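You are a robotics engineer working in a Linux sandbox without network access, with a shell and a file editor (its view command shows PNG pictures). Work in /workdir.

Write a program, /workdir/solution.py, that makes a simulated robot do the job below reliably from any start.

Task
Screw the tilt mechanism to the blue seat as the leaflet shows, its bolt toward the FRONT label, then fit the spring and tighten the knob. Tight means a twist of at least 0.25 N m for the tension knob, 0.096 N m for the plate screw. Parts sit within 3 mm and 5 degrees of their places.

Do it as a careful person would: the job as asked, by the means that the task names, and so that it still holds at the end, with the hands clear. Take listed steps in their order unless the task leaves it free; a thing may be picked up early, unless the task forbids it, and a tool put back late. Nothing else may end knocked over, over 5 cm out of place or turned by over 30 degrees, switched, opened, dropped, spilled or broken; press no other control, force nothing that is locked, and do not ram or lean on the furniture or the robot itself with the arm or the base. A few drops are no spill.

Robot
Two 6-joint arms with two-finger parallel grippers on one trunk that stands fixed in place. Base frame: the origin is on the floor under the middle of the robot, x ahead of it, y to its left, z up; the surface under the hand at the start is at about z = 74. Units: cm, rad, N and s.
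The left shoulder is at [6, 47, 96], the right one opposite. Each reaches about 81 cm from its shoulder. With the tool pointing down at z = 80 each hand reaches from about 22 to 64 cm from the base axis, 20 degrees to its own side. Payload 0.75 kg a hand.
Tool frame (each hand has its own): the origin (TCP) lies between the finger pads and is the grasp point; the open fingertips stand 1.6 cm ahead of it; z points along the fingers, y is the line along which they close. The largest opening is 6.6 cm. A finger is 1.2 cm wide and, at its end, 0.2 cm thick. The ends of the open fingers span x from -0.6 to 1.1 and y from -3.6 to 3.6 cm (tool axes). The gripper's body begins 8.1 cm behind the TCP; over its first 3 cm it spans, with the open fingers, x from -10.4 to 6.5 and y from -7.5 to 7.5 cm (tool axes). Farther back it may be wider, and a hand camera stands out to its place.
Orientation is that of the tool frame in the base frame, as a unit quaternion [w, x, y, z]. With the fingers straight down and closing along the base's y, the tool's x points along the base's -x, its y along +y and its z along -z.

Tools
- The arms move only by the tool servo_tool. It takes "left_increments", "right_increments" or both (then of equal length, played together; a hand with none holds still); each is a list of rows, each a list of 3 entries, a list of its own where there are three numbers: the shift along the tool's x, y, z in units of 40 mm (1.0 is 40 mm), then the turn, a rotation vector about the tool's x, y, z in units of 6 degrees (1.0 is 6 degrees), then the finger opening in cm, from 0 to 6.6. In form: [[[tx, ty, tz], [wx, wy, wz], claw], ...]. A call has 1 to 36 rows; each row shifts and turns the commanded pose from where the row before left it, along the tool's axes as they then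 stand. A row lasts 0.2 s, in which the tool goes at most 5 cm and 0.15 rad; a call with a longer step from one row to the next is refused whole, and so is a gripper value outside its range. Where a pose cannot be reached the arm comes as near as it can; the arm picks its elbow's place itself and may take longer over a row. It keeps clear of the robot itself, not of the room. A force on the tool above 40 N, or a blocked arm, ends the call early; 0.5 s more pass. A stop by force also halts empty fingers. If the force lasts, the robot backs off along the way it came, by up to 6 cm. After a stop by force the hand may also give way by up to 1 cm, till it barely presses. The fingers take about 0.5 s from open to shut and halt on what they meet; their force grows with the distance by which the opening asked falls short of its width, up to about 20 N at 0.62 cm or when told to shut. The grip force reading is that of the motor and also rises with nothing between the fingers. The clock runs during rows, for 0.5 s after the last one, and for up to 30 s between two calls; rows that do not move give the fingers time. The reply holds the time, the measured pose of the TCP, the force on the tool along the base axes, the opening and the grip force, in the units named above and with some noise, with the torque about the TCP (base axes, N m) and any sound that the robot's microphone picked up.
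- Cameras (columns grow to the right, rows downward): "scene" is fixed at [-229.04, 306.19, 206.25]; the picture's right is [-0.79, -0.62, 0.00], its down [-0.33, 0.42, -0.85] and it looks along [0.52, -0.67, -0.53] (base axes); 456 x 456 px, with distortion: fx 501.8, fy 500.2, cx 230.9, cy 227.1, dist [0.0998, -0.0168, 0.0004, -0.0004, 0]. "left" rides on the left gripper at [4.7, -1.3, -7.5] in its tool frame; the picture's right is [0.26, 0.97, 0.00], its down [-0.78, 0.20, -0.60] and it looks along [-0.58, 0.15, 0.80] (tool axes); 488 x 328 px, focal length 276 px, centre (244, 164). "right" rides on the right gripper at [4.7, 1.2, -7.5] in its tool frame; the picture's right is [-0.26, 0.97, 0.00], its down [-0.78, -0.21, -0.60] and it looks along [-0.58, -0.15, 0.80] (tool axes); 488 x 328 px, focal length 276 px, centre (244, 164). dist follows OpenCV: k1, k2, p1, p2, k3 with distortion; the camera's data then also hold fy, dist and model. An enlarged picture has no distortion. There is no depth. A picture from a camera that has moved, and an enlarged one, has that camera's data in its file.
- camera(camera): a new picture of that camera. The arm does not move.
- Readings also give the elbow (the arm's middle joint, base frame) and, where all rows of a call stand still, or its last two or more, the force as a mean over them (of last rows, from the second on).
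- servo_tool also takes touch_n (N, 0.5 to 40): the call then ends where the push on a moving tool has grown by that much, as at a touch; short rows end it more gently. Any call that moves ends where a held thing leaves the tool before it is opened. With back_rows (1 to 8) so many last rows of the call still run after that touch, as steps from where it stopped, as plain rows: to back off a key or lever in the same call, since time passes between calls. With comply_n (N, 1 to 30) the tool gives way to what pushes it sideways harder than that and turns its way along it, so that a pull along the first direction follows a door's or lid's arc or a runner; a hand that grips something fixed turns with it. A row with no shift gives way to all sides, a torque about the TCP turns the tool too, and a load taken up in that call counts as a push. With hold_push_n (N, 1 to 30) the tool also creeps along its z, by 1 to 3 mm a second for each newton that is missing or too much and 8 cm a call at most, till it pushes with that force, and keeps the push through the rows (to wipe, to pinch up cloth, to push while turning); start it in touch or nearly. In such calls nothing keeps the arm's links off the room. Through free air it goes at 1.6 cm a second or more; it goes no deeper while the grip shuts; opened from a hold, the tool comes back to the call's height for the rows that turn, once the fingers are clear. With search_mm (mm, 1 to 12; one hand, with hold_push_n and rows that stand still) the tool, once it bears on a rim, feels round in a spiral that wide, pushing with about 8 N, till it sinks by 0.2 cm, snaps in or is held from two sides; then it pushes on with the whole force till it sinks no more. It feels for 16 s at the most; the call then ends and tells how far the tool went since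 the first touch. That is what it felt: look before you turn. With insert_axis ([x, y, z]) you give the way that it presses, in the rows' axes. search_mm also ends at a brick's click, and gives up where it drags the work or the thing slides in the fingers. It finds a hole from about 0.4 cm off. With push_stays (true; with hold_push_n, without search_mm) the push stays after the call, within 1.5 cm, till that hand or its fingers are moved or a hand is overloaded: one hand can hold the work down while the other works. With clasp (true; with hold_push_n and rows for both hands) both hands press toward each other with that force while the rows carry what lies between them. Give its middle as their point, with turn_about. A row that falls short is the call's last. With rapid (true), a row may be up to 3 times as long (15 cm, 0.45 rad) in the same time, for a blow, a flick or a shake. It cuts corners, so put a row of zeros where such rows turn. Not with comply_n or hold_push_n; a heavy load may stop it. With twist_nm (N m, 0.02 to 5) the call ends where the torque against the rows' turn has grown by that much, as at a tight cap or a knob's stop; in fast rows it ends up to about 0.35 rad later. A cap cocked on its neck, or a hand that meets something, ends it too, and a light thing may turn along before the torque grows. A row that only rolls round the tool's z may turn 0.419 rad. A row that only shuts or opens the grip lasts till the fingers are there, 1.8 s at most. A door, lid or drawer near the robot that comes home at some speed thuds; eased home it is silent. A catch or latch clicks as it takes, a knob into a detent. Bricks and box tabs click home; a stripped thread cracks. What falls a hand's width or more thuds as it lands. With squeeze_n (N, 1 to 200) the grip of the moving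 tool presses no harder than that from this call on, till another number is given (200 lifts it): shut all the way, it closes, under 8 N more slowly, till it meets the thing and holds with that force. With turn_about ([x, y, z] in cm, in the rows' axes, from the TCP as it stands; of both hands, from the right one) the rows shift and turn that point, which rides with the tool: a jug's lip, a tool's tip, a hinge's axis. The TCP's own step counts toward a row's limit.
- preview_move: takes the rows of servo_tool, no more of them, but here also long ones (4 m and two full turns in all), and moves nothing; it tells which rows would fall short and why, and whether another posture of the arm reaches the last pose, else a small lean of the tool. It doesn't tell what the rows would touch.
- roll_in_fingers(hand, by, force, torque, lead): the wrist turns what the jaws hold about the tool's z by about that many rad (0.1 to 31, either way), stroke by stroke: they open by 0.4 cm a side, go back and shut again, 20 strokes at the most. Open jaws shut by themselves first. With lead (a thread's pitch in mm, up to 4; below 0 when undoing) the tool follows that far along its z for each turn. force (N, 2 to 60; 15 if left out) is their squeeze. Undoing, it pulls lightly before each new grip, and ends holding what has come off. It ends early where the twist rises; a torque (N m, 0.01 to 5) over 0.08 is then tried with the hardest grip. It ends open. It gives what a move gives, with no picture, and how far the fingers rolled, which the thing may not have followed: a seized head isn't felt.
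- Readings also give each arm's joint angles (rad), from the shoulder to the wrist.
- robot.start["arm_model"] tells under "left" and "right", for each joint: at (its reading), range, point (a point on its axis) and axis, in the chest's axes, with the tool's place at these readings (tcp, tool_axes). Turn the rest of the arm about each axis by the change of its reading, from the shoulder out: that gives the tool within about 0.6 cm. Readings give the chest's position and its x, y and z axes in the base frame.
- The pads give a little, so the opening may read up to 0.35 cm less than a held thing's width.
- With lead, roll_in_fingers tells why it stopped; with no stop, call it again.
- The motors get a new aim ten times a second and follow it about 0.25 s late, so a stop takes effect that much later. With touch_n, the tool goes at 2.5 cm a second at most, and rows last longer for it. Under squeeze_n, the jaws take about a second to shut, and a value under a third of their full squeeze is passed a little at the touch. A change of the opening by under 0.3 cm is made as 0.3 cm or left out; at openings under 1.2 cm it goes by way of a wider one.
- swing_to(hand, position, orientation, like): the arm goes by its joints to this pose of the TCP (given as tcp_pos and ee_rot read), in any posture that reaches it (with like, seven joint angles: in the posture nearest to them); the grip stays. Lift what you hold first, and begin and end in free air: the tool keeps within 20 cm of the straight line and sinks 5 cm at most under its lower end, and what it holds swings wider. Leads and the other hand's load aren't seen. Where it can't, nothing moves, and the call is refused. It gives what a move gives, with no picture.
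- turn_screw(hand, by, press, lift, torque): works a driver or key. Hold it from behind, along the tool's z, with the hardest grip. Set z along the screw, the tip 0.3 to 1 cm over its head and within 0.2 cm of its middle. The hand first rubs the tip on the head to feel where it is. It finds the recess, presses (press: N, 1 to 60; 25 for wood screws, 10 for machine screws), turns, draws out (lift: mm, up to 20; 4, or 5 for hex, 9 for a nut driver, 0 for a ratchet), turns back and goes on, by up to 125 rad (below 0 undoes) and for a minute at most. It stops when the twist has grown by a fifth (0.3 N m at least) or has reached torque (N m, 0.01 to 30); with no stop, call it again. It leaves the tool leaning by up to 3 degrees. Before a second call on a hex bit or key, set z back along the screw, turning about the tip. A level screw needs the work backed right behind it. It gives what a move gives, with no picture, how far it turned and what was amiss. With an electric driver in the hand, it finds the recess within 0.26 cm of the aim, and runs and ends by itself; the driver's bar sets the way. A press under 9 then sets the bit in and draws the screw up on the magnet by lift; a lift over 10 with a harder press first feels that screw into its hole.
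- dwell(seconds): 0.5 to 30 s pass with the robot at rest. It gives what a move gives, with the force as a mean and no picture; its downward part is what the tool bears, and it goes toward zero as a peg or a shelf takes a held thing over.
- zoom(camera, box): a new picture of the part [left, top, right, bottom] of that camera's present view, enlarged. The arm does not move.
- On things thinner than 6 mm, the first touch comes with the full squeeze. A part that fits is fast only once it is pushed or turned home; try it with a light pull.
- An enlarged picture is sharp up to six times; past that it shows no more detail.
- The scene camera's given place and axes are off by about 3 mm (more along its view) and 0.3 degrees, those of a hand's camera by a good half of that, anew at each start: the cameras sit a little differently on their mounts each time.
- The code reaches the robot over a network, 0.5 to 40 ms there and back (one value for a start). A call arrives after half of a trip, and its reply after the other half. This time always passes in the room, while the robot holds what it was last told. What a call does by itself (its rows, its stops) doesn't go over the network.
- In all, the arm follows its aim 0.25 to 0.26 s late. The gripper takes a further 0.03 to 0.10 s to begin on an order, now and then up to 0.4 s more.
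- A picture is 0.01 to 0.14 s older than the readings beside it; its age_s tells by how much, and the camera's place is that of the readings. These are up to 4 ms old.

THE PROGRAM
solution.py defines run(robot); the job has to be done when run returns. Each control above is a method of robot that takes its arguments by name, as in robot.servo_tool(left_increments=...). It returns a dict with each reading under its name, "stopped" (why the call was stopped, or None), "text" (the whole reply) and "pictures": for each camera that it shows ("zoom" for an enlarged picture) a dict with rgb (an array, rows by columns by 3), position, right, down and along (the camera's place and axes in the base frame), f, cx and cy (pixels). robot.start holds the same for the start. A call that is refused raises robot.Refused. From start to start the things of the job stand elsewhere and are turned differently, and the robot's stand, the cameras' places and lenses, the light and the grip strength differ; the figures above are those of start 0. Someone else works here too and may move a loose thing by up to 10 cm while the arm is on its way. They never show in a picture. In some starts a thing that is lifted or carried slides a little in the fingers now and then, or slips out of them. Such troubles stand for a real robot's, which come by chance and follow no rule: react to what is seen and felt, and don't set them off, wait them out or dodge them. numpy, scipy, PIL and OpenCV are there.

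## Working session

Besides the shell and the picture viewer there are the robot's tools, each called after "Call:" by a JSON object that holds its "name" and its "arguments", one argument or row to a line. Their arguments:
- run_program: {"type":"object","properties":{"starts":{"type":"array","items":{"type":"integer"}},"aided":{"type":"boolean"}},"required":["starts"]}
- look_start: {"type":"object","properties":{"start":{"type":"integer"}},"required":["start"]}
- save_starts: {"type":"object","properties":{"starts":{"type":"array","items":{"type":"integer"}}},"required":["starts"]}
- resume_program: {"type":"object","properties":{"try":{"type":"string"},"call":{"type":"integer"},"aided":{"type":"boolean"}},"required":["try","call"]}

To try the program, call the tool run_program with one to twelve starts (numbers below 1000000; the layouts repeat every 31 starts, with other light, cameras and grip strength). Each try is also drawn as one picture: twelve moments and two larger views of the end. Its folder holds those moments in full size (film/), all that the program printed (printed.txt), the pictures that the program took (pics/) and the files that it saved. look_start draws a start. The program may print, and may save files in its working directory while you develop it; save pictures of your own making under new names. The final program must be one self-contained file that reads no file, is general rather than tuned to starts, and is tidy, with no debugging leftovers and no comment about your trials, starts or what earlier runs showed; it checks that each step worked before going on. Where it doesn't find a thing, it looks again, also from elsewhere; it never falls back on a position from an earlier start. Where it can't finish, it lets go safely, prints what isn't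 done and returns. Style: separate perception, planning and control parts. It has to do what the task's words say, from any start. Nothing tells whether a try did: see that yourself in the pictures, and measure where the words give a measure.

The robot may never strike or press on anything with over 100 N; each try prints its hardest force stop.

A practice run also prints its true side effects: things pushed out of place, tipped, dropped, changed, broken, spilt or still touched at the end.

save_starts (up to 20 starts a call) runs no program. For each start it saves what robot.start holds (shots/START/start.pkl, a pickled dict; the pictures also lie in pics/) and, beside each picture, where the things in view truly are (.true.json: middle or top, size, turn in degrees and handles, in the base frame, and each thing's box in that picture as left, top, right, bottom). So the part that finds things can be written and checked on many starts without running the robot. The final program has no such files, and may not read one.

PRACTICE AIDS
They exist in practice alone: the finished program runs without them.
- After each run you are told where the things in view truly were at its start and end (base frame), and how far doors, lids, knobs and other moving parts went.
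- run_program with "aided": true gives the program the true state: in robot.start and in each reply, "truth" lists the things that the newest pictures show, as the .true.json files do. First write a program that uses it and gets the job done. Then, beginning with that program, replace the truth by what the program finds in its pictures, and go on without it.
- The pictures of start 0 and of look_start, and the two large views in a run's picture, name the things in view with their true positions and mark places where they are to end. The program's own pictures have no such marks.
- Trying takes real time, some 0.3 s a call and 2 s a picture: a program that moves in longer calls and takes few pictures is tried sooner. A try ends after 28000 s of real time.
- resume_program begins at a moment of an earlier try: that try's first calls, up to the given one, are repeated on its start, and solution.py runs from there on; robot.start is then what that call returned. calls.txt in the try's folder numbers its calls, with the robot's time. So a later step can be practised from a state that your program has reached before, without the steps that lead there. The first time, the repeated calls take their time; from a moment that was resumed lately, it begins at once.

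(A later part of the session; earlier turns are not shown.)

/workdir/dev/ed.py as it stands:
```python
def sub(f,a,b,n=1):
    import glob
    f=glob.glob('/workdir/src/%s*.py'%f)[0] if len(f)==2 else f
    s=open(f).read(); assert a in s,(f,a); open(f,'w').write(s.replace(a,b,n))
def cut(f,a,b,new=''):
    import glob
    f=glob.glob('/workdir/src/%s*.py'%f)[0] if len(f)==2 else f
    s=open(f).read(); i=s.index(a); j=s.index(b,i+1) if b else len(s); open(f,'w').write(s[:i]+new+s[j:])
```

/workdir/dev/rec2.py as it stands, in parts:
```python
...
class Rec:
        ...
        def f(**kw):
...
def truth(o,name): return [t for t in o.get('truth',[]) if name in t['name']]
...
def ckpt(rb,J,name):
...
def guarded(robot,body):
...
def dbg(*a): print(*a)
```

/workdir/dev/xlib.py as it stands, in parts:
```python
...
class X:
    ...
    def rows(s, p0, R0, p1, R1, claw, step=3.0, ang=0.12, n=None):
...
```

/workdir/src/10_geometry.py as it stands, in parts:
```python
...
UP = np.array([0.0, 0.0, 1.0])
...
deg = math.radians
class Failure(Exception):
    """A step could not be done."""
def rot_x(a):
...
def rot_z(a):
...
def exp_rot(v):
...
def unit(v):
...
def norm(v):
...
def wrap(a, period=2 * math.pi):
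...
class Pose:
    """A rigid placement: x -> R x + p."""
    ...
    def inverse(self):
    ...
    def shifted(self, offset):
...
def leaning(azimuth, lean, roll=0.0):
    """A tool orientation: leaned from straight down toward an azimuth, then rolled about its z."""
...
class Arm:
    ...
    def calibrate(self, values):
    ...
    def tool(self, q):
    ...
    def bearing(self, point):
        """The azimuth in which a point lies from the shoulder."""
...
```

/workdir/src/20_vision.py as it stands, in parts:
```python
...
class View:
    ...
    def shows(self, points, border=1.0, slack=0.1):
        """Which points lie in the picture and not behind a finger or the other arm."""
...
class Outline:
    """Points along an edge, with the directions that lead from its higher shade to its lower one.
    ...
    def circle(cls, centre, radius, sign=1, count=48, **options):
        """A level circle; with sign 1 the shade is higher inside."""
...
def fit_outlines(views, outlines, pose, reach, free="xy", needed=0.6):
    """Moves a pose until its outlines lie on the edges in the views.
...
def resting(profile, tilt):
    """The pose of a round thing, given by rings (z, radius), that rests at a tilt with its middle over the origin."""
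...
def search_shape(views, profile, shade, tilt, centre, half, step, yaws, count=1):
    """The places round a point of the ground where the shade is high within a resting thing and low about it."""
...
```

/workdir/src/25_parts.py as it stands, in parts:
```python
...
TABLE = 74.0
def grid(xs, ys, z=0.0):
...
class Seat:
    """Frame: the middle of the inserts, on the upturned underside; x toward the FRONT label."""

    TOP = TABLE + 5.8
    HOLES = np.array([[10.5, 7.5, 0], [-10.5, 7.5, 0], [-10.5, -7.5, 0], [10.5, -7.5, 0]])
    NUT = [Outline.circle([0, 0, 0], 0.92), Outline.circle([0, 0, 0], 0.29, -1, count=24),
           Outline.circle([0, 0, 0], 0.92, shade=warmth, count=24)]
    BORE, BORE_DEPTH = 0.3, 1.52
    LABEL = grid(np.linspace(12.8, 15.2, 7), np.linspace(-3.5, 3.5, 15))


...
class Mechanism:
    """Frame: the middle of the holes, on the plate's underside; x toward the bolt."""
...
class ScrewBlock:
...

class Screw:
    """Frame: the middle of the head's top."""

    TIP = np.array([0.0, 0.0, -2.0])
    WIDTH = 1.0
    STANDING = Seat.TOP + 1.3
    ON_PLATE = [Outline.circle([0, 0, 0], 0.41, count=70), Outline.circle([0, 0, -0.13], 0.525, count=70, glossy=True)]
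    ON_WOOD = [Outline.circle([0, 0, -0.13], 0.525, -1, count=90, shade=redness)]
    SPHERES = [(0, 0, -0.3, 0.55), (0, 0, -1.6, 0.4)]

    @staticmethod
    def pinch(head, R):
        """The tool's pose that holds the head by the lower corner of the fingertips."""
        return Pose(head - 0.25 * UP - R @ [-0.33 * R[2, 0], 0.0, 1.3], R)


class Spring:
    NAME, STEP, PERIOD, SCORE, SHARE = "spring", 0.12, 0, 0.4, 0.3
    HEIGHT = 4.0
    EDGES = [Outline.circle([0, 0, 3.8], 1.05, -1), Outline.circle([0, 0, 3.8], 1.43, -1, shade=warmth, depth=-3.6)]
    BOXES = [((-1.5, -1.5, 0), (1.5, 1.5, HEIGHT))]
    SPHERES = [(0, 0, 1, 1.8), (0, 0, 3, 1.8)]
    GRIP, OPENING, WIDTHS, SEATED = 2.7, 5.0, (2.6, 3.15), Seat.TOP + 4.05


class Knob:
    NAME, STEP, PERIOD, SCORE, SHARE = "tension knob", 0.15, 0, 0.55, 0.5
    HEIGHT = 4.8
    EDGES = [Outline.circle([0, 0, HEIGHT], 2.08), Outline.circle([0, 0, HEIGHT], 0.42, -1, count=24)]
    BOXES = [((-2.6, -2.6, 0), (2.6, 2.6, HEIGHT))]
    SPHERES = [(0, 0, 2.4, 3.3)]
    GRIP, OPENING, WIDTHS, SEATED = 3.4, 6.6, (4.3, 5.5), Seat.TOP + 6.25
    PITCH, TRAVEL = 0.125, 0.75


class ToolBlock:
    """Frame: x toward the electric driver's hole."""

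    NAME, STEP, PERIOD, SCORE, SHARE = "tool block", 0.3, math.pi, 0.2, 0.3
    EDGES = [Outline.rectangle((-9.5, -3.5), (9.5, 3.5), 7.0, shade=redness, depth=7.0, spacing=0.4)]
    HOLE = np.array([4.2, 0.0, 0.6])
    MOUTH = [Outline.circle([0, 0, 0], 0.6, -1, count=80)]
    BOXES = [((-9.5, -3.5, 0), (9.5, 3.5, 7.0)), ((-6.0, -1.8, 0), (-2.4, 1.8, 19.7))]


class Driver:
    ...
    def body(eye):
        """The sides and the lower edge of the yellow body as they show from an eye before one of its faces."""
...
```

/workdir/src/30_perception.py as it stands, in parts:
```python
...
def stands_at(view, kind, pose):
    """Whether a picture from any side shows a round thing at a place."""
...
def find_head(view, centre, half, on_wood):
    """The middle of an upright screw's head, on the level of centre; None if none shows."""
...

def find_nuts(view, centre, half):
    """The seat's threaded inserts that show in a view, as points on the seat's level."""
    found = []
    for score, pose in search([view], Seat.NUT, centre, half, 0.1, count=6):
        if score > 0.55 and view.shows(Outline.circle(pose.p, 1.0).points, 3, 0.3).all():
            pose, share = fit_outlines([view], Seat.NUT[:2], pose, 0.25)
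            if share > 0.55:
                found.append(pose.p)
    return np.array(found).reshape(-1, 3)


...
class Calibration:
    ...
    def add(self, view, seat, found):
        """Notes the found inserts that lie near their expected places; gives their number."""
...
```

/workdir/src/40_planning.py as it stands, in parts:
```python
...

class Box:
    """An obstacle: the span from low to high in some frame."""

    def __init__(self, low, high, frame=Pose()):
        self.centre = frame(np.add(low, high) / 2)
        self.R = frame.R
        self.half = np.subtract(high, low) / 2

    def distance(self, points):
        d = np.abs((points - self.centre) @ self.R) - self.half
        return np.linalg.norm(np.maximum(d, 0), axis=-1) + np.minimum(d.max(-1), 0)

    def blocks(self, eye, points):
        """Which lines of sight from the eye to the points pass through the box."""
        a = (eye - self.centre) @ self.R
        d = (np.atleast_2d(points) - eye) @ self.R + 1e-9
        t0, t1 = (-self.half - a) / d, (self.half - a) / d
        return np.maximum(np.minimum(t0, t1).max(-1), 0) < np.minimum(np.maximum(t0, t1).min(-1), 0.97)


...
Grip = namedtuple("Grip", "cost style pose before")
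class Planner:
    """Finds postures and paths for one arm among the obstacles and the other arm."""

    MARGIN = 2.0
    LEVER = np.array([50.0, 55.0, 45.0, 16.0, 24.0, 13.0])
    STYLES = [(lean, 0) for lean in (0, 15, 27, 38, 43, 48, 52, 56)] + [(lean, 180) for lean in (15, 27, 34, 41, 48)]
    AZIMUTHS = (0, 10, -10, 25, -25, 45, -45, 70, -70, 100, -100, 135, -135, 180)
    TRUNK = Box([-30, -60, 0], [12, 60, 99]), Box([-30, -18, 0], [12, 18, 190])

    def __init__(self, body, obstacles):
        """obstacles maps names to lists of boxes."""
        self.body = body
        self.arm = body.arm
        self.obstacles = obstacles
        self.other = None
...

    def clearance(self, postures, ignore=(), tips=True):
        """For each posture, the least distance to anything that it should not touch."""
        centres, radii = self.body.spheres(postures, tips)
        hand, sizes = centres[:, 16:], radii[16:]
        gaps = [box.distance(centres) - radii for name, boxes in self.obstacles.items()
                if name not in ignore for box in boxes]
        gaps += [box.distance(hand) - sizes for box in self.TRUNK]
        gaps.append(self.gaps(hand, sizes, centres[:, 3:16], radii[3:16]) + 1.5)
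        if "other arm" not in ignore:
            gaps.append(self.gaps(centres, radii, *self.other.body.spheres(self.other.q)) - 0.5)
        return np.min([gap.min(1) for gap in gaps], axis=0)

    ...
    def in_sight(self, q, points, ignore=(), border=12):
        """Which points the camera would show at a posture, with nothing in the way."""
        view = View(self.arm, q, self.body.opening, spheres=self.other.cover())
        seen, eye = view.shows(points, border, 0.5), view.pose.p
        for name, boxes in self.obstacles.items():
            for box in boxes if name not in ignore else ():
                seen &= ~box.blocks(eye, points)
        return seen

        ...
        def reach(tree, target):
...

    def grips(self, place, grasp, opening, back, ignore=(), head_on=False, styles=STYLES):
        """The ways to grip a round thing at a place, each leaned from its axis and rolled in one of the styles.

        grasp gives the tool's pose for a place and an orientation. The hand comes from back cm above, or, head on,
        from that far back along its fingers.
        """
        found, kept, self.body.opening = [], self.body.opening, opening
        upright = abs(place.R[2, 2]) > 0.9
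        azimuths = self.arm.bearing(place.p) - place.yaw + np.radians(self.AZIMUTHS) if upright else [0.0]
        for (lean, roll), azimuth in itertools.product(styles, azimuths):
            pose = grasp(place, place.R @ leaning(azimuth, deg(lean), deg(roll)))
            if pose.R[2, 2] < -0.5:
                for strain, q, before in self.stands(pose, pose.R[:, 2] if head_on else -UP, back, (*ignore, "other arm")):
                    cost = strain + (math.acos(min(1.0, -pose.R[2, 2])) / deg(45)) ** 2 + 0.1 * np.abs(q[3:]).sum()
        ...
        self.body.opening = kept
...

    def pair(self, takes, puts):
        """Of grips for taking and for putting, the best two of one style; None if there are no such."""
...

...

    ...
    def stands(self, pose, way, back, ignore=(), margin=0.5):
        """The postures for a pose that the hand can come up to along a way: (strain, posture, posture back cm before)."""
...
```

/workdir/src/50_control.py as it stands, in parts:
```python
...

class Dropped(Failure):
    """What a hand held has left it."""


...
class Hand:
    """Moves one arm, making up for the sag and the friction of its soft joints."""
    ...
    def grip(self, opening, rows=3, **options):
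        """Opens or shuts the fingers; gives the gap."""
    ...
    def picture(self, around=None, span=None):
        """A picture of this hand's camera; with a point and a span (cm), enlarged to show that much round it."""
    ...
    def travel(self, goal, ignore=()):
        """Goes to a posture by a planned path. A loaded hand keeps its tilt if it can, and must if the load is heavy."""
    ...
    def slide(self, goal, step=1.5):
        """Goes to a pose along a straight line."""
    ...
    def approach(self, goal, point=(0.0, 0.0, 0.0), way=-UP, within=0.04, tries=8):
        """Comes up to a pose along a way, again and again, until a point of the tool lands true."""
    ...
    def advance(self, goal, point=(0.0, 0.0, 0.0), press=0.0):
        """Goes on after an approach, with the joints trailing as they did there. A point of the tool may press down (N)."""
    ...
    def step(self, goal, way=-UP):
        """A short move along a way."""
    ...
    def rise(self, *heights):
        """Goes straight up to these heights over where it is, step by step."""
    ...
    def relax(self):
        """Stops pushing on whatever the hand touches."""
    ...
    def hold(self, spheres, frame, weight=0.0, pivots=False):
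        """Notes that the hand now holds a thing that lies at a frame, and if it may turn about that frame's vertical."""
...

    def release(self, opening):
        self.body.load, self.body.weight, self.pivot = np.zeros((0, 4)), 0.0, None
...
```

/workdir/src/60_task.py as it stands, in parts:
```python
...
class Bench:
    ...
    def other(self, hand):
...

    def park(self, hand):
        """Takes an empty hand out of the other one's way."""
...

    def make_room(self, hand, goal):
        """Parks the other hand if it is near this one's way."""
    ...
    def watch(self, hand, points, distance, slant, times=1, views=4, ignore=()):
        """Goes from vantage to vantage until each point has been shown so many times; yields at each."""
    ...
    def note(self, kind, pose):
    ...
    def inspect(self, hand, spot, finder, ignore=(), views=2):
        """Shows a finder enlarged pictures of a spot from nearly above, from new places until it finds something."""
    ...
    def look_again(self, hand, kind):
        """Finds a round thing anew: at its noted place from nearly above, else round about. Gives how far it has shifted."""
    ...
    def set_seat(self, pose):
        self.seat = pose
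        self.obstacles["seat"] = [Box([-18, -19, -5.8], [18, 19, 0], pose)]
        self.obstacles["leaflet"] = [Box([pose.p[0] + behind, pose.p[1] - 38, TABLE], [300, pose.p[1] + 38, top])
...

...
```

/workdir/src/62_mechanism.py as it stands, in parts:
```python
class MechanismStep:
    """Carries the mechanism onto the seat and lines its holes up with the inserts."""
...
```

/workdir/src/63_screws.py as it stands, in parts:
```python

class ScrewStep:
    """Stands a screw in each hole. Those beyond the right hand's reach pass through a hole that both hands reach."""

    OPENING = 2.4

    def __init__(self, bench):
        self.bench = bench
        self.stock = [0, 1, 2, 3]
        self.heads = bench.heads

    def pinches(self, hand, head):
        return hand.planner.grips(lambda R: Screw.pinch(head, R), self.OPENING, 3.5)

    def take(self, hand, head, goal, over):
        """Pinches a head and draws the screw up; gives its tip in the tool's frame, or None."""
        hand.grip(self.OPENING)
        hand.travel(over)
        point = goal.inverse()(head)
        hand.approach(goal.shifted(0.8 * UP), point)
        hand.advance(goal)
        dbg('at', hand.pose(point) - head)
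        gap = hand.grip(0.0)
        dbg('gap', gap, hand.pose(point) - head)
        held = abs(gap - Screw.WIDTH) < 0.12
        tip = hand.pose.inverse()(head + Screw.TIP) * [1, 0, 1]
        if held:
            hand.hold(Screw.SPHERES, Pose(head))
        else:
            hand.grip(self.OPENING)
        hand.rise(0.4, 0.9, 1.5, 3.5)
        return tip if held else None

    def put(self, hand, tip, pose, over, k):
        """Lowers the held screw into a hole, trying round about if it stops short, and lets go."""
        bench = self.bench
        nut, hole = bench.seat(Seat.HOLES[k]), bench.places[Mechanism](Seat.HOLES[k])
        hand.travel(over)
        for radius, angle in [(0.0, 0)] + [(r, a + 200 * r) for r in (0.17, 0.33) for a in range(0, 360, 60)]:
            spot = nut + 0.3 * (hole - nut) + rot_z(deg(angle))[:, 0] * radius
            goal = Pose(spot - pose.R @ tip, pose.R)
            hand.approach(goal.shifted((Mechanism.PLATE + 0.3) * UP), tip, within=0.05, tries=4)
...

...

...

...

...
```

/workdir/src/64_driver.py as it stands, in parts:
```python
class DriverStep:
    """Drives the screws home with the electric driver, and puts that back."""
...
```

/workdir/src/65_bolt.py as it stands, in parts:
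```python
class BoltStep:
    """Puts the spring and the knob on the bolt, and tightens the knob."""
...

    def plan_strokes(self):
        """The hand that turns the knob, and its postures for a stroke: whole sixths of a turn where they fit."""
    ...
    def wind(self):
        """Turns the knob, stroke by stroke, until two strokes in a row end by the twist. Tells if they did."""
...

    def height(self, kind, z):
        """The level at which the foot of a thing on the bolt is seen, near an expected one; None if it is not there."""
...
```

View /workdir/m1.png

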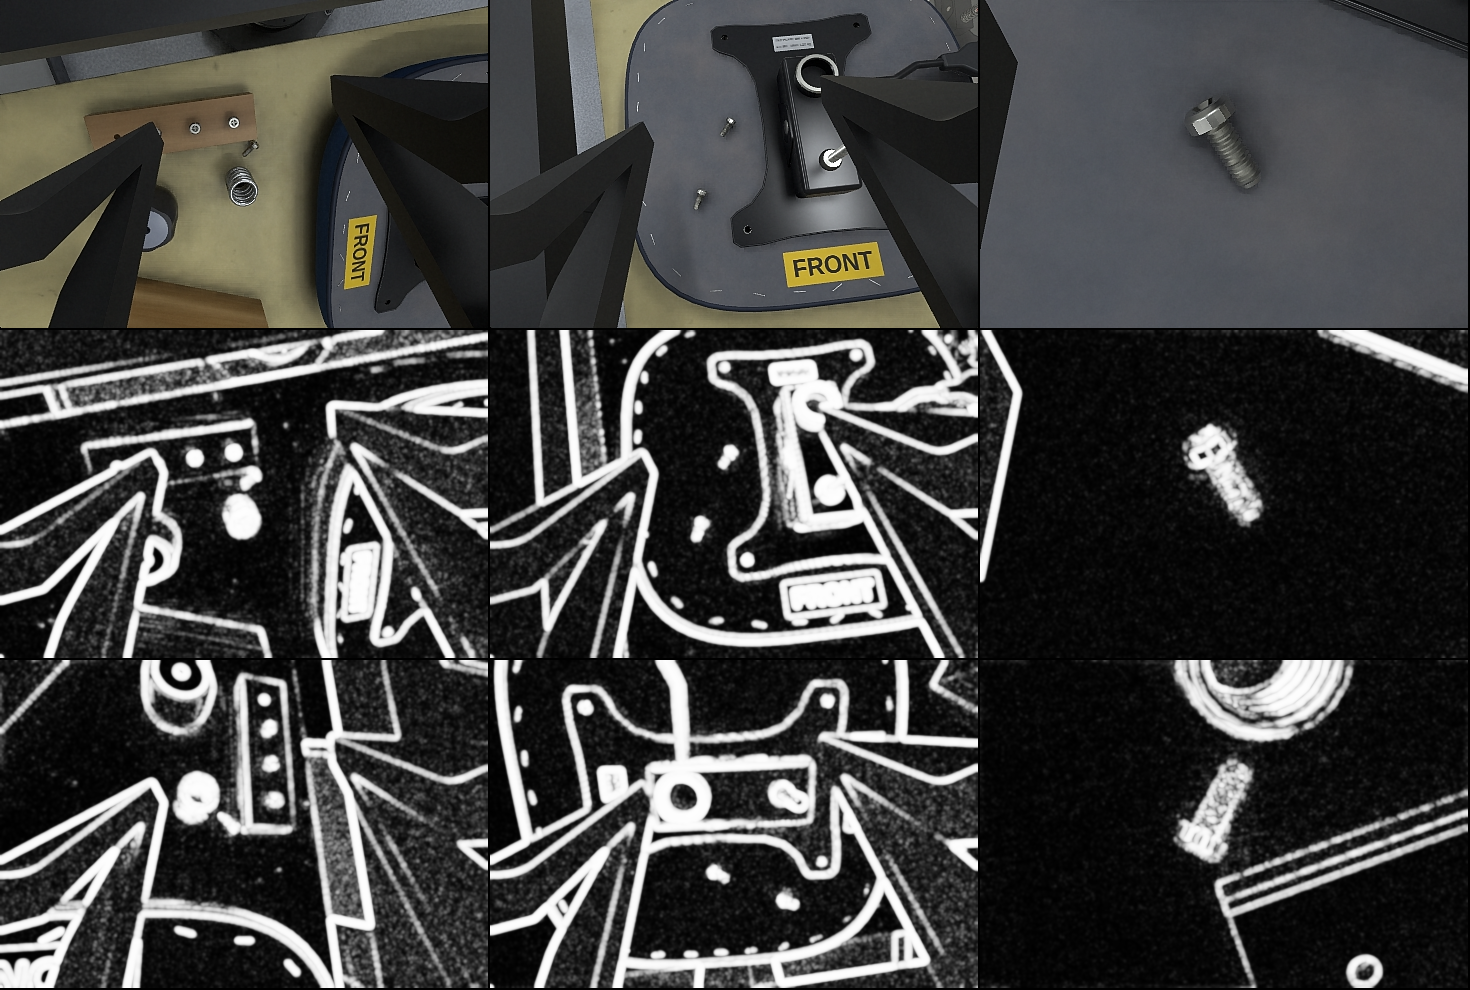

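```bash
cd /workdir && python - <<'E'
exec(open('dev/ed.py').read())
# ---------------- parts
sub('25','''    LABEL = grid(''','''    HALF, CORNER = np.array([18.0, 19.0]), 9.0
    FREE = np.array([[0, -11.5, 0], [7.5, 13, 0], [-15, 0, 0], [15, 0, 0]])
    LABEL = grid(''')
cut('25','class Screw:','class ToolBlock:','''class Screw:
    """Frame: the middle of the head's top."""

    NAME = "screw"
    TIP = np.array([0.0, 0.0, -2.0])
    STANDING = Seat.TOP + 1.3
    ON_PLATE = [Outline.circle([0, 0, 0], 0.41, count=70), Outline.circle([0, 0, -0.13], 0.525, count=70, glossy=True)]
    ON_WOOD = [Outline.circle([0, 0, -0.13], 0.525, -1, count=90, shade=redness)]
    PROFILE = [(0, 0.41), (-0.13, 0.525), (-0.38, 0.525), (-0.38, 0.3), (-1.9, 0.3), (-2.0, 0.21)]
    SHADE, SIZE, TILTS = glitter, 2.0, (0, 79, 180)
    SPHERES = [(0, 0, -0.3, 0.55), (0, 0, -1.6, 0.4)]
    OPENING, WIDTHS, NEAR = 2.4, (0.88, 1.12), 0.8

    @staticmethod
    def grasp(place, R):
        """The tool's pose that holds the head by the lower corner of the fingertips."""
        return Pose(place(-0.25 * UP) - R @ [-0.33 * R[2, 0], 0.0, 1.3], R)


class Spring:
    NAME, STEP, PERIOD, SCORE, SHARE = "spring", 0.12, 0, 0.4, 0.3
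    HEIGHT, GRIP, SEATED = 4.0, 2.7, Seat.TOP + 4.05
    EDGES = [Outline.circle([0, 0, 3.8], 1.05, -1), Outline.circle([0, 0, 3.8], 1.43, -1, shade=warmth, depth=-3.6)]
    PROFILE = [(0, 1.43), (HEIGHT, 1.43)]
    SHADE, SIZE, TILTS = glitter, 5.0, (0, 90)
    BOXES = [((-1.5, -1.5, 0), (1.5, 1.5, HEIGHT))]
    SPHERES = [(0, 0, 1, 1.8), (0, 0, 3, 1.8)]
    OPENING, WIDTHS, NEAR = 5.0, (2.6, 3.15), 5.2

    @classmethod
    def grasp(cls, place, R):
        return Pose(place(cls.GRIP * UP), R)


class Knob:
    NAME, STEP, PERIOD, SCORE, SHARE = "tension knob", 0.15, 0, 0.55, 0.5
    HEIGHT, GRIP, SEATED = 4.8, 3.4, Seat.TOP + 6.25
    EDGES = [Outline.circle([0, 0, HEIGHT], 2.08), Outline.circle([0, 0, HEIGHT], 0.42, -1, count=24)]
    PROFILE = [(0, 2.5), (HEIGHT, 2.5)]
    SHADE, SIZE, TILTS = glitter, 6.0, (0, 90, 180)
    BOXES = [((-2.6, -2.6, 0), (2.6, 2.6, HEIGHT))]
    SPHERES = [(0, 0, 2.4, 3.3)]
    OPENING, WIDTHS, NEAR = 6.6, (4.3, 5.5), 5.2
    TRAVEL = 0.75

    @classmethod
    def grasp(cls, place, R):
        return Pose(place(cls.GRIP * UP), R)


''')
# ---------------- perception
sub('30','''def find_nuts(view''','''def spot_fallen(view, kind, centre, half):
    """Where, near a point of the ground, a picture shows something like a fallen thing: (score, pose) pairs."""
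    return [found for tilt in kind.TILTS[:2] for found in search_shape(
        [view], kind.PROFILE, kind.SHADE, deg(tilt), centre, half, kind.SIZE / 25,
        np.radians(np.arange(0, 360 if tilt else 1, 24)), 3) if found[0] > 0.35]


def fit_fallen(views, kind, centres):
    """The best (score, pose) for a fallen thing near one of some points of the ground, by several pictures."""
    def best(tilt, centre, half, step, yaws):
        score, pose = search_shape(views, kind.PROFILE, kind.SHADE, deg(tilt), centre, half, step, yaws)[0]
        return score, pose, tilt, np.r_[pose(resting(kind.PROFILE, deg(tilt)).inverse().p)[:2], centre[2]]

    rough = [best(tilt, centre, 0.7 * kind.SIZE, kind.SIZE / 35, np.radians(np.arange(0, 360 if tilt % 180 else 1, 15)))
             for tilt in kind.TILTS for centre in centres]
    dbg('      fallen', [(f[2], round(f[3][2], 1), round(f[0], 2)) for f in rough])
    _, pose, tilt, centre = max(rough, key=lambda fit: fit[0])
    yaws = pose.yaw + np.radians(np.arange(-12, 13, 2)) if tilt % 180 else [0.0]
    return best(tilt, centre, 0.1 * kind.SIZE, kind.SIZE / 70, yaws)[:2]


def find_nuts(view''')
# ---------------- planning
cut('40','class Box:','    def blocks(self','''class Box:
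    """An obstacle: the span from low to high in some frame, with its upright edges rounded by a radius."""

    def __init__(self, low, high, frame=Pose(), corner=0.0):
        self.centre = frame(np.add(low, high) / 2)
        self.R = frame.R
        self.half = np.subtract(high, low) / 2
        self.corner = corner

    def distance(self, points):
        d = np.abs((points - self.centre) @ self.R) - self.half
        if self.corner:
            d = np.stack([np.linalg.norm(np.maximum(d[..., :2] + self.corner, 0), axis=-1) - self.corner, d[..., 2]], -1)
        return np.linalg.norm(np.maximum(d, 0), axis=-1) + np.minimum(d.max(-1), 0)

''')
sub('40','''    AZIMUTHS =''','''    TURNING = [(lean, roll) for lean in (50, 65, 80, 100, 120, 145) for roll in (0, 180)]
    AZIMUTHS =''')
cut('40','    def grips(self','    def pair(self','''    def grips(self, kind, place, back, head_on=False, styles=STYLES, ignore=()):
        """The ways to grip a round thing at a place, each leaned from its axis and rolled in one of the styles.

        The hand comes from back cm above, or, head on, from that far back along its fingers.
        """
        found, kept, self.body.opening = [], self.body.opening, kind.OPENING
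        ignore, upright = (*ignore, kind.NAME, "other arm"), abs(place.R[2, 2]) > 0.99
        ground = min(place([0, 0, z])[2] - radius * norm(place.R[2, :2]) for z, radius in kind.PROFILE)
        tips = np.array([(x, side * (kind.OPENING / 2 + 0.2), 1.6) for x in (-0.6, 0.6) for side in (-1, 1)])
        azimuths = self.arm.bearing(place.p) - place.yaw + np.radians(self.AZIMUTHS) if upright else [0.0]
        for (lean, roll), azimuth in itertools.product(styles, azimuths):
            pose = kind.grasp(place, place.R @ leaning(azimuth, deg(lean), deg(roll)))
            if pose.R[2, 2] > -0.5:
                continue
            pose = pose.shifted(max(0.0, ground + 0.04 - pose(tips)[:, 2].min()) * UP)
            if upright or all(box.distance(pose(tips)).min() > -0.3 for box in self.boxes(ignore)):
                for strain, q, before in self.stands(pose, pose.R[:, 2] if head_on else -UP, back, ignore):
                    cost = strain + (math.acos(min(1.0, -pose.R[2, 2])) / deg(45)) ** 2 + 0.1 * np.abs(q[3:]).sum()
                    found.append(Grip(cost, (lean, roll), pose, before))
        self.body.opening = kept
        return found

''')
sub('40','''        gaps = [box.distance(centres) - radii for name, boxes in self.obstacles.items()
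                if name not in ignore for box in boxes]
''','''        gaps = [box.distance(centres) - radii for box in self.boxes(ignore)]
''')
sub('40','''        for name, boxes in self.obstacles.items():
            for box in boxes if name not in ignore else ():
                seen &= ~box.blocks(eye, points)
''','''        for box in self.boxes(ignore):
            seen &= ~box.blocks(eye, points)
''')
sub('40','''    def clearance(self''','''    def boxes(self, ignore):
        return [box for name, boxes in self.obstacles.items() if name not in ignore for box in boxes]

    def clearance(self''')
# ---------------- control
sub('50','''    def release(self, opening):''','''    def pick_up(self, kind, place, grip):
        """Grips a round thing and lifts it a little. Gives its pose in the tool's frame, or None if it is missed."""
        way, point = unit(grip.pose.p - self.arm.tool(grip.before).p), grip.pose.inverse()(place.p)
        self.grip(kind.OPENING)
        self.travel(grip.before)
        if kind.NEAR < 1:
            self.approach(grip.pose.shifted(-kind.NEAR * way), point)
            self.advance(grip.pose)
        else:
            self.approach(grip.pose.shifted(-kind.NEAR * way), way=way, within=0.08, tries=3)
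            self.slide(grip.pose, 0.8)
        gap = self.grip(0.0)
        dbg('gap', gap, self.pose(point) - place.p, grip.style, grip.pose.R[:, 2])
        if not kind.WIDTHS[0] < gap < kind.WIDTHS[1]:
            return self.let_go(kind)
        held = Pose(self.pose.inverse()(place.p) * [1, 0, 1], grip.pose.R.T @ place.R)
        self.hold(kind.SPHERES, self.pose @ held)
        self.planner.obstacles.pop(kind.NAME, None)
        self.rise(0.4, 0.9, 1.5, 3.5)
        return held

    def let_go(self, kind):
        """Opens the fingers and goes up, clear of the thing."""
        if kind.NEAR < 1:
            self.release(kind.OPENING)
            self.rise(0.4, 0.9, 1.5, 3.5)
        else:
            self.relax()
            self.release(kind.OPENING)
            self.slide(self.pose.shifted(6.5 * UP))

    def release(self, opening):''')
sub('50','''class Dropped(Failure):
    """What a hand held has left it."""
''','''class Dropped(Failure):
    """What a hand held has left it."""
''')
# ---------------- bench
sub('60','''[Box([-18, -19, -5.8], [18, 19, 0], pose)]''','''[Box([*-Seat.HALF, TABLE - Seat.TOP], [*Seat.HALF, 0], pose, Seat.CORNER)]''')
open('src/61_salvage.py','w').write('''

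class Salvage:
    """Finds round things that have fallen, and lays them out so that a hand can stand them up."""

    def __init__(self, bench):
        self.bench = bench

    def ground(self, point):
        """The point below or above another on which a small thing would come to lie."""
        bench, level = self.bench, TABLE
        boxes = [bench.obstacles[name][0] for name in ("seat", ScrewBlock.NAME, ToolBlock.NAME)]
        for box in boxes + bench.obstacles[Mechanism.NAME][1:2]:
            if box.distance(np.r_[point[:2], box.centre[2]]) < 0:
                level = max(level, box.centre[2] + box.half[2])
        rim = bench.places[Mechanism](Mechanism.RIM.points)
        if cv2.pointPolygonTest(np.float32(rim[:, :2]), (float(point[0]), float(point[1])), False) > 0:
            level = max(level, rim[0, 2])
        return np.r_[point[:2], level]

    def levels(self, point, half):
        """The point on each level of the ground round about it."""
        spread = np.linspace(-half, half, 5)
        levels = {round(self.ground(point + offset)[2], 2) for offset in grid(spread, spread).reshape(-1, 3)}
        return [np.r_[point[:2], level] for level in sorted(levels)]

    def examine(self, hand, kind, spot):
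        """Looks closely at a point of the ground from several sides; gives the thing's pose if it lies there."""
        middle = spot + 0.3 * kind.SIZE * UP
        points = middle + grid([-0.5, 0.5], [-0.5, 0.5]) * kind.SIZE
        views = [hand.picture(middle, 2.6 * kind.SIZE)
                 for _ in self.bench.watch(hand, points, (17, 27), (deg(8), deg(32)), 3, 4, [kind.NAME])]
        score, pose = fit_fallen(views, kind, self.levels(spot, 1.0)) if len(views) > 1 else (0.0, None)
        dbg('examine', kind.NAME, spot, round(score, 2), pose and (pose.p, pose.R[:, 2]))
        return pose if score > 0.42 else None

    def find(self, kind, spot, known=()):
        """Searches in ever wider squares round a spot; known are the places of like things. Gives the pose."""
        bench, known, span = self.bench, list(known), 5.5 * kind.SIZE
        hand = bench.nearer(spot)
        bench.park(bench.other(hand))
        for half in (4, 12, 20, 28):
            count = math.ceil(half / (0.35 * span))
            spread = (np.arange(count) - (count - 1) / 2) * 2 * half / count
            tiles = np.array([self.ground(spot + offset) + 0.5 * UP
                              for offset in sorted(grid(spread, spread).reshape(-1, 3), key=norm)])
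            looks = np.zeros(len(tiles), int)
            for _ in bench.watch(hand, tiles, (22, 32), (0, deg(30)), 2, 2 * count + 1, [kind.NAME]):
                spots = []
                for k in np.flatnonzero(hand.planner.in_sight(hand.q, tiles, [kind.NAME]) & (looks < 2)):
                    looks[k] += 1
                    spots += self.likely(hand.picture(tiles[k], span), kind, tiles[k], 0.6 * span)
                for score, place in sorted(spots, key=lambda found: -found[0])[:4]:
                    if all(norm((place - other)[:2]) > 0.6 * kind.SIZE for other in known):
                        dbg('likely', round(score, 2), place)
                        known.append(place)
                        pose = self.examine(hand, kind, place)
                        if pose is not None:
                            return pose
        raise Failure(f"the {kind.NAME} that fell was not found")

    def likely(self, view, kind, centre, half):
        """The points of the ground at which a picture shows something like the thing, with their scores."""
        spots, levels = [], self.levels(centre, half)
        for level in (b for a, b in zip([np.zeros(3)] + levels, levels) if b[2] > a[2] + 0.5):
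            for score, pose in spot_fallen(view, kind, level, half):
                spot = np.r_[pose([0, 0, np.mean([z for z, _ in kind.PROFILE])])[:2], level[2]]
                if any(abs(other[2] - level[2]) < 0.5 for other in self.levels(spot, 0.8)):
                    spots.append((score, spot))
        return spots

    def lay_out(self, kind, place, usable):
        """Carries a thing to a free spot where it lies so that usable holds for its pose; gives that spot."""
        bench, options, back = self.bench, [], kind.NEAR + 2.5
        rest = resting(kind.PROFILE, min(math.acos(place.R[2, 2]), deg(110)))
        for hand in (bench.left, bench.right):
            takes = hand.planner.grips(kind, place, back, styles=Planner.TURNING)
            for spot in [*bench.seat(Seat.FREE), self.ground(place.p)] if takes else ():
                for turn in (180, 140, 220, 90, 270, 0):
                    frame = Pose(spot, rot_z(hand.arm.bearing(spot) + deg(turn)))
                    plan = hand.planner.pair(takes, hand.planner.grips(kind, frame @ rest, back, styles=Planner.TURNING))
                    if plan is not None:
                        options.append((plan[0].cost + plan[1].cost + norm(spot - place.p) / 30, hand, frame, *plan))
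        for _, hand, frame, take, put in sorted(options, key=lambda option: option[0]):
            if usable(frame @ resting(kind.PROFILE, deg(kind.TILTS[1]))):
                dbg('lay out', hand.name, frame.p, take.style)
                bench.make_room(hand, take.before)
                held = hand.pick_up(kind, place, take)
                return place.p if held is None else self.set_down(hand, kind, held, frame @ rest, put)
        raise Failure(f"the {kind.NAME} that fell is out of reach")

    def set_down(self, hand, kind, held, place, grip):
        """Puts the held thing down at a place and lets go; gives the place's point."""
        goal = Pose(place.p - grip.pose.R @ held.p, grip.pose.R)
        self.bench.make_room(hand, grip.before)
        hand.travel(grip.before)
        hand.step(goal.shifted(1.0 * UP))
        hand.approach(goal.shifted(0.7 * UP), tries=2)
        hand.advance(goal)
        hand.let_go(kind)
        return place.p
''')
sub('60','''    def park(self, hand):''','''    def nearer(self, point):
        return min((self.right, self.left), key=lambda hand: norm(point - hand.arm.shoulder) - 12 * hand.arm.side)

    def after_drop(self):
        """Takes the hand that has lost its load up and opens it; gives the point where that happened."""
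        hand = max((self.left, self.right), key=lambda hand: len(hand.body.load))
        spot = hand.pose.p
        hand.release(hand.gap)
        hand.rise(1.0, 4.0)
        return spot

    def park(self, hand):''')
open('src/63_screws.py','w').write('''

class ScrewStep:
    """Stands a screw in each hole. Those beyond the right hand's reach pass through a hole that both hands reach."""

    def __init__(self, bench):
        self.bench = bench
        self.salvage = Salvage(bench)
        self.stock = [0, 1, 2, 3]
        self.heads = bench.heads
        self.lost = None
        self.puts = {(hand, k): hand.planner.grips(Screw, Pose(self.head_at(k)), 3.5)
                     for hand in (bench.left, bench.right) for k in range(4)}

    def head_at(self, k):
        return np.r_[self.bench.seat(Seat.HOLES[k])[:2], Screw.STANDING]

    def standing(self, hand, k):
        """Where the head of the screw in a hole shows; None if there is none."""
        head = self.head_at(k)
        return self.bench.inspect(hand, head, lambda view: find_head(view, head, 0.4, False), views=3)

    def in_block(self, slot):
        """Where the head of the screw in a slot of the block shows; None if there is none."""
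        bench = self.bench
        spot = bench.places[ScrewBlock](ScrewBlock.HEADS[slot])
        return bench.inspect(bench.right, spot, lambda view: find_head(view, spot, 0.8, True), [ScrewBlock.NAME])

    def next_in_block(self):
        bench = self.bench
        for _ in range(3):
            for slot in self.stock:
                head = self.in_block(slot)
                if head is not None:
                    return slot, head
            bench.find(bench.right, ScrewBlock, [bench.places[ScrewBlock].p], 12)
        raise Failure("no screw is found in the block")

    def plan(self, place, hands, holes):
        """The best way to take a screw from a place to one of some holes: hand, hole, and the grips there and here."""
        options = []
        for hand in hands:
            takes = hand.planner.grips(Screw, place, 3.5)
            for k in holes:
                pair = hand.planner.pair(takes, self.puts[hand, k])
                if pair is not None:
                    options.append((pair[0].cost + pair[1].cost + 0.5 * holes.index(k), hand, k, *pair))
        return min(options, key=lambda option: option[0])[1:] if options else None

    def sink(self, hand, tip, goal, height):
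        """Lowers the tip from a height over the plate toward its goal; gives how far it stays above that."""
        hand.approach(goal.shifted((Mechanism.PLATE + height) * UP), tip, within=0.05, tries=4)
        for depth in (0.2, 0.62):
            if hand.advance(goal.shifted(-depth * UP), tip) > 0.25:
                break
        return (hand.pose(tip) - goal(tip))[2]

    def put(self, hand, held, grip, k):
        """Lowers the held screw into a hole, feeling round about if it stops short. Tells if it went in."""
        bench, tip, stops = self.bench, held(Screw.TIP), []
        nut, hole = bench.seat(Seat.HOLES[k]), bench.places[Mechanism](Seat.HOLES[k])
        bench.make_room(hand, grip.before)
        hand.travel(grip.before)
        for radius, angle in [(0.0, 0)] + [(r, a + 200 * r) for r in (0.17, 0.33) for a in range(0, 360, 60)]:
            goal = Pose(nut + 0.3 * (hole - nut) + rot_z(deg(angle))[:, 0] * radius - grip.pose.R @ tip, grip.pose.R)
            height = max([0.4] + [stop for stop, _ in stops])
            stops.append((self.sink(hand, tip, goal, height), goal))
            dbg('   sink', k, radius, angle, hand.pose(tip) - goal(tip))
            lowest, best = min(stops, key=lambda stop: stop[0])
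            deep = max(-0.37, max(stop for stop, _ in stops) - 0.65)
            if lowest < deep and best is not goal:
                hand.rise(0.4, 0.9)
                lowest = self.sink(hand, tip, best, height)
            if lowest < deep:
                return True
            hand.rise(0.4, 0.9)
        hand.rise(2.5)
        return False

    def bring(self, place, plan):
        """Takes a screw to a hole. If it does not end there, its last known place is noted as lost."""
        if plan is None:
            raise Failure("a screw is out of reach")
        hand, k, take, put = plan
        dbg('bring', hand.name, k, take.pose.R[:, 2], put.pose.R[:, 2])
        self.bench.make_room(hand, take.before)
        held, self.lost = hand.pick_up(Screw, place, take), place.p
        if held is None:
            return
        if self.put(hand, held, put, k):
            hand.let_go(Screw)
            self.heads[k] = self.standing(hand, k)
            self.lost = self.head_at(k) if self.heads[k] is None else None
            dbg('stands', k, self.heads[k])
        else:
            self.lost = self.put_aside(hand, held, put)

    def put_aside(self, hand, held, grip):
        """Stands the held screw on a free spot of the seat, to be taken anew."""
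        places = [Pose(spot - Screw.TIP) for spot in self.bench.seat(Seat.FREE)]
        options = [(place, other) for place in places for other in hand.planner.grips(Screw, place, 3.5, styles=[grip.style])]
        if not options:
            raise Failure("a screw does not go into its hole")
        return self.salvage.set_down(hand, Screw, held, *min(options, key=lambda option: option[1].cost))

    def retrieve(self, free):
        """Looks for the lost screw: in the holes close by, else wherever it lies. From there it is taken to a free hole."""
        bench, spot = self.bench, self.lost
        slots = bench.places[ScrewBlock](ScrewBlock.HEADS)
        for k in (k for k in free if norm((self.head_at(k) - spot)[:2]) < 3):
            self.heads[k] = self.standing(bench.nearer(spot), k)
            if self.heads[k] is not None:
                self.lost = None
                return
        for slot in (slot for slot in range(4) if slot not in self.stock and norm((slots[slot] - spot)[:2]) < 3):
            if self.in_block(slot) is not None:
                self.stock, self.lost = self.stock + [slot], None
                return
        known = [*slots[self.stock], *(head for head in self.heads if head is not None), bench.places[Mechanism](Mechanism.BOLT)]
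        place, hands = self.salvage.find(Screw, spot, known), (bench.left, bench.right)
        plan = self.plan(place, hands, free)
        if plan is None:
            self.lost = self.salvage.lay_out(Screw, place, lambda other: self.plan(other, hands, free))
        else:
            self.bring(place, plan)

    def run(self):
        bench = self.bench
        left, right = bench.left, bench.right
        costs = {key: min((grip.cost for grip in grips), default=99) for key, grips in self.puts.items()}
        station = min(range(4), key=lambda k: costs[left, k] + costs[right, k])
        remote = [k for k in range(4) if k != station and costs[right, k] > costs[left, k] + 1.5]
        order = remote + [k for k in range(4) if k not in remote and k != station] + [station]
        dbg(np.round(list(costs.values()), 1), station, order)
        for _ in range(24):
            free = [k for k in order if self.heads[k] is None]
            if not free:
                return
            try:
                if self.lost is not None:
                    self.retrieve(free)
                elif free[0] in remote and station not in free:
                    place, self.heads[station] = Pose(self.heads[station]), None
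                    bench.park(right)
                    self.bring(place, self.plan(place, [left], free[:1]))
                    bench.park(left)
                else:
                    slot, head = self.next_in_block()
                    self.stock.remove(slot)
                    self.bring(Pose(head), self.plan(Pose(head), [right], [station if free[0] in remote else free[0]]))
            except Dropped:
                self.lost = bench.after_drop()
                dbg('TROUBLE', self.lost)
        raise Failure("not all screws could be set in")
''')
E
```

```text
(no output)
```

```bash
cd /workdir && python - <<'E'
exec(open('dev/ed.py').read())
cut('63','    def next_in_block','    def plan(self','''    def fetch(self, k):
        """Takes a screw from the block to a hole; the block is looked for anew if none shows."""
        bench = self.bench
        for _ in range(3):
            for slot in self.stock:
                head = self.in_block(slot)
                if head is not None:
                    self.stock.remove(slot)
                    if not self.bring(Pose(head), self.plan(Pose(head), [bench.right], [k])):
                        self.stock.append(slot)
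                    return
            bench.find(bench.right, ScrewBlock, [bench.places[ScrewBlock].p], 12)
        self.stock, self.lost = self.stock[1:], bench.places[ScrewBlock].p

''')
cut('63','    def bring(self','    def put_aside','''    def bring(self, place, plan):
        """Takes a screw to a hole; tells if it came away. If it ends elsewhere, that spot is noted."""
        if plan is None:
            raise Failure("a screw is out of reach")
        hand, k, take, put = plan
        dbg('bring', hand.name, k, take.pose.R[:, 2], put.pose.R[:, 2])
        self.bench.make_room(hand, take.before)
        held = hand.pick_up(Screw, place, take)
        if held is None:
            return False
        if self.put(hand, held, put, k):
            hand.let_go(Screw)
            self.heads[k] = self.standing(hand, k)
            self.lost = self.head_at(k) if self.heads[k] is None else None
            dbg('stands', k, self.heads[k])
        else:
            self.lost = self.put_aside(hand, held, put)
        return True

''')
sub('63','''        plan = self.plan(place, hands, free)
''','''        self.lost, plan = place.p, self.plan(place, hands, free)
''')
sub('63','''                    place, self.heads[station] = Pose(self.heads[station]), None
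''','''                    place, self.lost, self.heads[station] = Pose(self.heads[station]), self.heads[station], None
''')
sub('63','''                    slot, head = self.next_in_block()
                    self.stock.remove(slot)
                    self.bring(Pose(head), self.plan(Pose(head), [right], [station if free[0] in remote else free[0]]))
''','''                    self.fetch(station if free[0] in remote else free[0])
''')
sub('60','''                if pose is not None:
                    return self.note(kind, pose)
''','''                if pose is not None:
                    old = self.places.get(kind, pose).yaw
                    yaw = old + wrap(pose.yaw - old, kind.PERIOD) if kind.PERIOD else 0.0
                    return self.note(kind, Pose(pose.p, rot_z(yaw)))
''')
cut('65','    def __init__','    def plan_strokes','''    def __init__(self, bench):
        self.bench = bench
        self.salvage = Salvage(bench)
        self.bolt = None

    def find_bolt(self):
        bench = self.bench
        spot = bench.places[Mechanism](Mechanism.BOLT)
        self.bolt = bench.inspect(bench.right, spot, lambda view: find_bolt(view, spot, 0.6), views=4)
        if self.bolt is None:
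            raise Failure("the bolt is not seen")

    def on_bolt(self, z):
        return np.r_[self.bolt[:2], z]

    def plan(self, kind, place):
        """The best way to take a thing from a place to the bolt: hand, the place as gripped, and the grips there and here."""
        either_end = kind is Spring and place.R[2, 2] < 0.5
        ends, options = [place] + either_end * [place @ Pose(kind.HEIGHT * UP, rot_x(math.pi))], []
        for hand in (self.bench.right, self.bench.left):
            planner = hand.planner
            puts = planner.grips(kind, Pose(self.on_bolt(kind.SEATED)), self.bolt[2] + 2 - kind.SEATED, ignore=[Spring.NAME])
            for end in ends:
                pair = planner.pair(planner.grips(kind, end, 7.5, head_on=True), puts)
                if pair is not None:
                    options.append((pair[0].cost + pair[1].cost - hand.arm.side, hand, end, *pair))
        return min(options, key=lambda option: option[0])[1:] if options else None

    def plan_standing(self, kind):
        """Finds a standing thing anew, and checks from just before the grip that it is still there; gives the plan."""
        bench = self.bench
        for attempt in range(6):
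            shift = bench.look_again(bench.nearer(bench.places[kind].p), kind)
            plan = self.plan(kind, bench.places[kind])
            if plan is None:
                raise Failure(f"no grip carries the {kind.NAME} to the bolt")
            hand, place, take, _ = plan
            bench.make_room(hand, take.before)
            hand.grip(kind.OPENING)
            hand.travel(take.before)
            if stands_at(hand.picture(), kind, place) or (attempt and shift < 0.5):
                return plan
        raise Failure(f"the {kind.NAME} is not seen to stay at its place")

    def put(self, hand, kind, foot, grip):
        """Lowers the held thing over the bolt till it rests, trying round about if it stops short."""
        R = grip.pose.R
        self.bench.make_room(hand, grip.before)
        hand.travel(grip.before)
        for radius, angle in [(0.0, 0)] + [(r, a + 50 * r) for r in (0.6, 1.1) for a in range(0, 360, 60)]:
            def at(z):
                return Pose(self.on_bolt(z) + radius * rot_z(deg(angle))[:, 0] - R @ foot, R)

            hand.approach(at(self.bolt[2] + 1.2), foot, within=0.05, tries=4)
            for z in np.arange(self.bolt[2] + 0.3, kind.SEATED - 1.0, -0.6):
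                hand.step(at(z))
                if hand.pose(foot)[2] - z > 0.8:
                    break
            dbg('   lowered', hand.pose(foot) - self.on_bolt(kind.SEATED))
            if hand.pose(foot)[2] < kind.SEATED + 1.3:
                return hand.let_go(kind)
            hand.slide(at(self.bolt[2] + 1.5), 0.6)
        raise Failure(f"the {kind.NAME} does not go over the bolt")

    def seated(self, kind):
        """Whether a thing is seen to rest on the bolt."""
        spot = self.on_bolt(kind.SEATED)
        if kind is Knob:
            return self.knob_level(Knob.SEATED) is not None
        pose = self.salvage.examine(self.bench.right, kind, spot)
        return pose is not None and norm(pose.p - spot) < 1.3 and pose.R[2, 2] > 0.9

    def fit(self, kind):
        """Brings a thing onto the bolt, from where it stands or from wherever it falls on the way."""
        bench, lost = self.bench, None
        for _ in range(10):
            try:
                if lost is not None and norm((lost - self.bolt)[:2]) < 4 and self.seated(kind):
                    return bench.note(kind, Pose(self.on_bolt(kind.SEATED)))
                if lost is None:
                    plan = self.plan_standing(kind)
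                else:
                    place = self.salvage.find(kind, lost, [pose.p for other, pose in bench.places.items()
                                                           if other in (Spring, Knob) and other is not kind])
                    lost, plan = place.p, self.plan(kind, place)
                    if plan is None:
                        lost = self.salvage.lay_out(kind, place, lambda other: self.plan(kind, other))
                        continue
                hand, place, take, put = plan
                bench.make_room(hand, take.before)
                held = hand.pick_up(kind, place, take)
                if held is not None:
                    self.put(hand, kind, held.p, put)
                    lost = self.bolt
            except Dropped:
                lost = bench.after_drop()
                dbg('TROUBLE', lost)
        raise Failure(f"the {kind.NAME} could not be put on the bolt")

''')
cut('65','    def height(self',None,'''    def knob_level(self, z):
        """The level at which the knob's foot is seen on the bolt, near an expected one; None if it is not there."""
        bench, hand, pose = self.bench, self.bench.right, Pose(self.on_bolt(z))
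        top = pose.p + Knob.HEIGHT * UP
        views = [hand.picture(top, 9.0) for _ in bench.watch(
            hand, top + grid([-2, 2], [-2, 2], 0.3), (17, 28), (deg(10), deg(40)), 3, 3, [Knob.NAME, Mechanism.NAME])]
        if len(views) < 2:
            return None
        pose, share = fit_outlines(views, Knob.EDGES, pose, 0.6, "xyz", 0.3)
        dbg('knob level', pose.p - self.on_bolt(Knob.SEATED), share)
        return pose.p[2] if share > Knob.SHARE and norm((pose.p - self.bolt)[:2]) < 1.2 else None

    def tighten(self):
        for _ in range(3):
            stopped = self.wind()
            z = self.knob_level(Knob.SEATED - Knob.TRAVEL)
            if stopped and z is not None and z < Knob.SEATED - 0.4:
                return
        raise Failure("the knob is not tight")
''')
E
cat >> dev/rec2.py <<'E'
Box.corner=0.0
E
cat > dev/e44.py <<'E'
def stages(rb,J): return (('cal',lambda:print(J.calibrate().round(2),J.seat.p)),('mech',lambda:MechanismStep(J).run()),('right',J.survey_tools),('screws',lambda:ScrewStep(J).run()),('driver',lambda:DriverStep(J).run()),('spring',lambda:(J.__dict__.setdefault('B',BoltStep(J)).find_bolt(),J.B.fit(Spring))),('knob',lambda:J.B.fit(Knob)),('tight',lambda:J.B.tighten()))
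def upto(rb,J,last=None):
    done=J.__dict__.setdefault('done',[])
    for name,f in stages(rb,J):
        if name not in done:
            f(); done.append(name); ckpt(rb,J,name)
        if name==last: return
def body(rb,J):
    upto(rb,J); J.park(J.left); J.park(J.right)
def run(robot): guarded(robot,body)
# emulated slips: SLIP(hand) tells whether this carry is to be dropped
SLIP=lambda hand: False
RNG=np.random.default_rng(1)
_travel,_play=Hand.travel,Hand.play
def travel(s,goal,ignore=()):
    s.slip_at=None
    if len(s.body.load) and SLIP(s): s.slip_at=RNG.uniform(0.05,0.95)*norm(s.arm.tool(goal).p-s.pose.p); s.slip_from=s.pose.p
    _travel(s,goal,ignore)
    if s.slip_at is not None: s.slip_at=0; s.play([[[0,0,0],[0,0,0],0.0]])
def play(s,rows,**o):
    if getattr(s,'slip_at',None) is None: return _play(s,rows,**o)
    P=s.pose
    for n,r in enumerate(rows):
        P=P@Pose(np.array(r[0])*4,exp_rot(np.array(r[1])*deg(6)))
        if norm(P.p-s.slip_from)>=s.slip_at:
            s.slip_at=None; g=max(s.gap+0.35,1.25); z=[[0,0,0],[0,0,0],g]
            _play(s,rows[:n]+[[r[0],r[1],g] for r in (rows[n:]+[z]*3)[:3]]+[z]*2); s.command=s.q; s.grip(0.0); s.rest(1.0)
            print('SLIPPED at',s.pose.p.round(1),s.gap,[(t['name'][:12],t['centre'],t.get('tilt')) for t in truth(s.link.reading,'') if norm((t['centre']-s.pose.p)[:2])<12 and 'seat' not in t['name'] and 'mech' not in t['name']])
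            raise Dropped('emulated')
    return _play(s,rows,**o)
Hand.travel,Hand.play=travel,play
E
cat dev/e44.py - > dev/e45.py <<'E'
_fetch=ScrewStep.fetch; ARM=[False]
def fetch(s,k): ARM[0]=True; _fetch(s,k)
ScrewStep.fetch=fetch
def SLIP(h):
    a,ARM[0]=ARM[0],False; return a
def body(rb,J):
    global RNG; RNG=np.random.default_rng(int(rb.start['t']*10))
    upto(rb,J,'screws')
E
./par.sh right dev/e45.py runs/079_start42 runs/079_start53 runs/079_start51 runs/079_start34
```

```text
runs/079_start42 call 249
runs/079_start53 call 183
runs/079_start51 call 244
runs/079_start34 call 719
```

Call:
{"name": "resume_program", "arguments": {
  "try": "079_start53",
  "call": 183,
  "aided": true
}}

```text
start 53: the program ran to its end; ended at 540 s after 323 calls; force stops 0; side effects: none; picture: runs/082_start53/film.png
truly, at the start (base frame, cm): blue typist seat middle [42.8, -1.5, 76.9], turned -96.0 degrees; tilt mechanism middle [48.8, 36.5, 78.9], turned -111.0 degrees; tension spring middle [32.2, -26.6, 76.0], turned -133.0 degrees; tension knob middle [33.2, -36.2, 76.4], turned -166.0 degrees; electric cross screwdriver middle [45.9, -40.2, 89.9], turned -122.0 degrees; way bar (green end pushed in: it drives in; red: o middle [45.5, -40.0, 84.8], slid to 0.5 (shut -0.5, open 0.5); tool block middle [48.2, -36.7, 77.5], turned -122.0 degrees
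truly, at the end (base frame, cm): blue typist seat middle [42.8, -1.5, 76.9], turned -96.0 degrees; tilt mechanism middle [48.0, -2.0, 84.7], turned -96.0 degrees; tension spring middle [32.2, -26.6, 76.0], turned -133.0 degrees; tension knob middle [33.2, -36.2, 76.4], turned -166.0 degrees; plate screw middle [25.1, -29.8, 76.2], turned -94.0 degrees; plate screw middle [33.7, -18.7, 74.4], turned -71.0 degrees; tool block middle [48.2, -36.7, 77.5], turned -122.0 degrees; screw block middle [25.0, -31.5, 75.0], turned -94.0 degrees; leaflet middle [75.7, -6.3, 87.3], turned -87.0 degrees
truly, parts that move: way bar (green end pushed in: it drives in; red: o slides from -5 (shut) to 5 (open) mm: 5 at the start, 5 to 5 on the way, 5 at the end
Failure('the screw that fell is out of reach')
```

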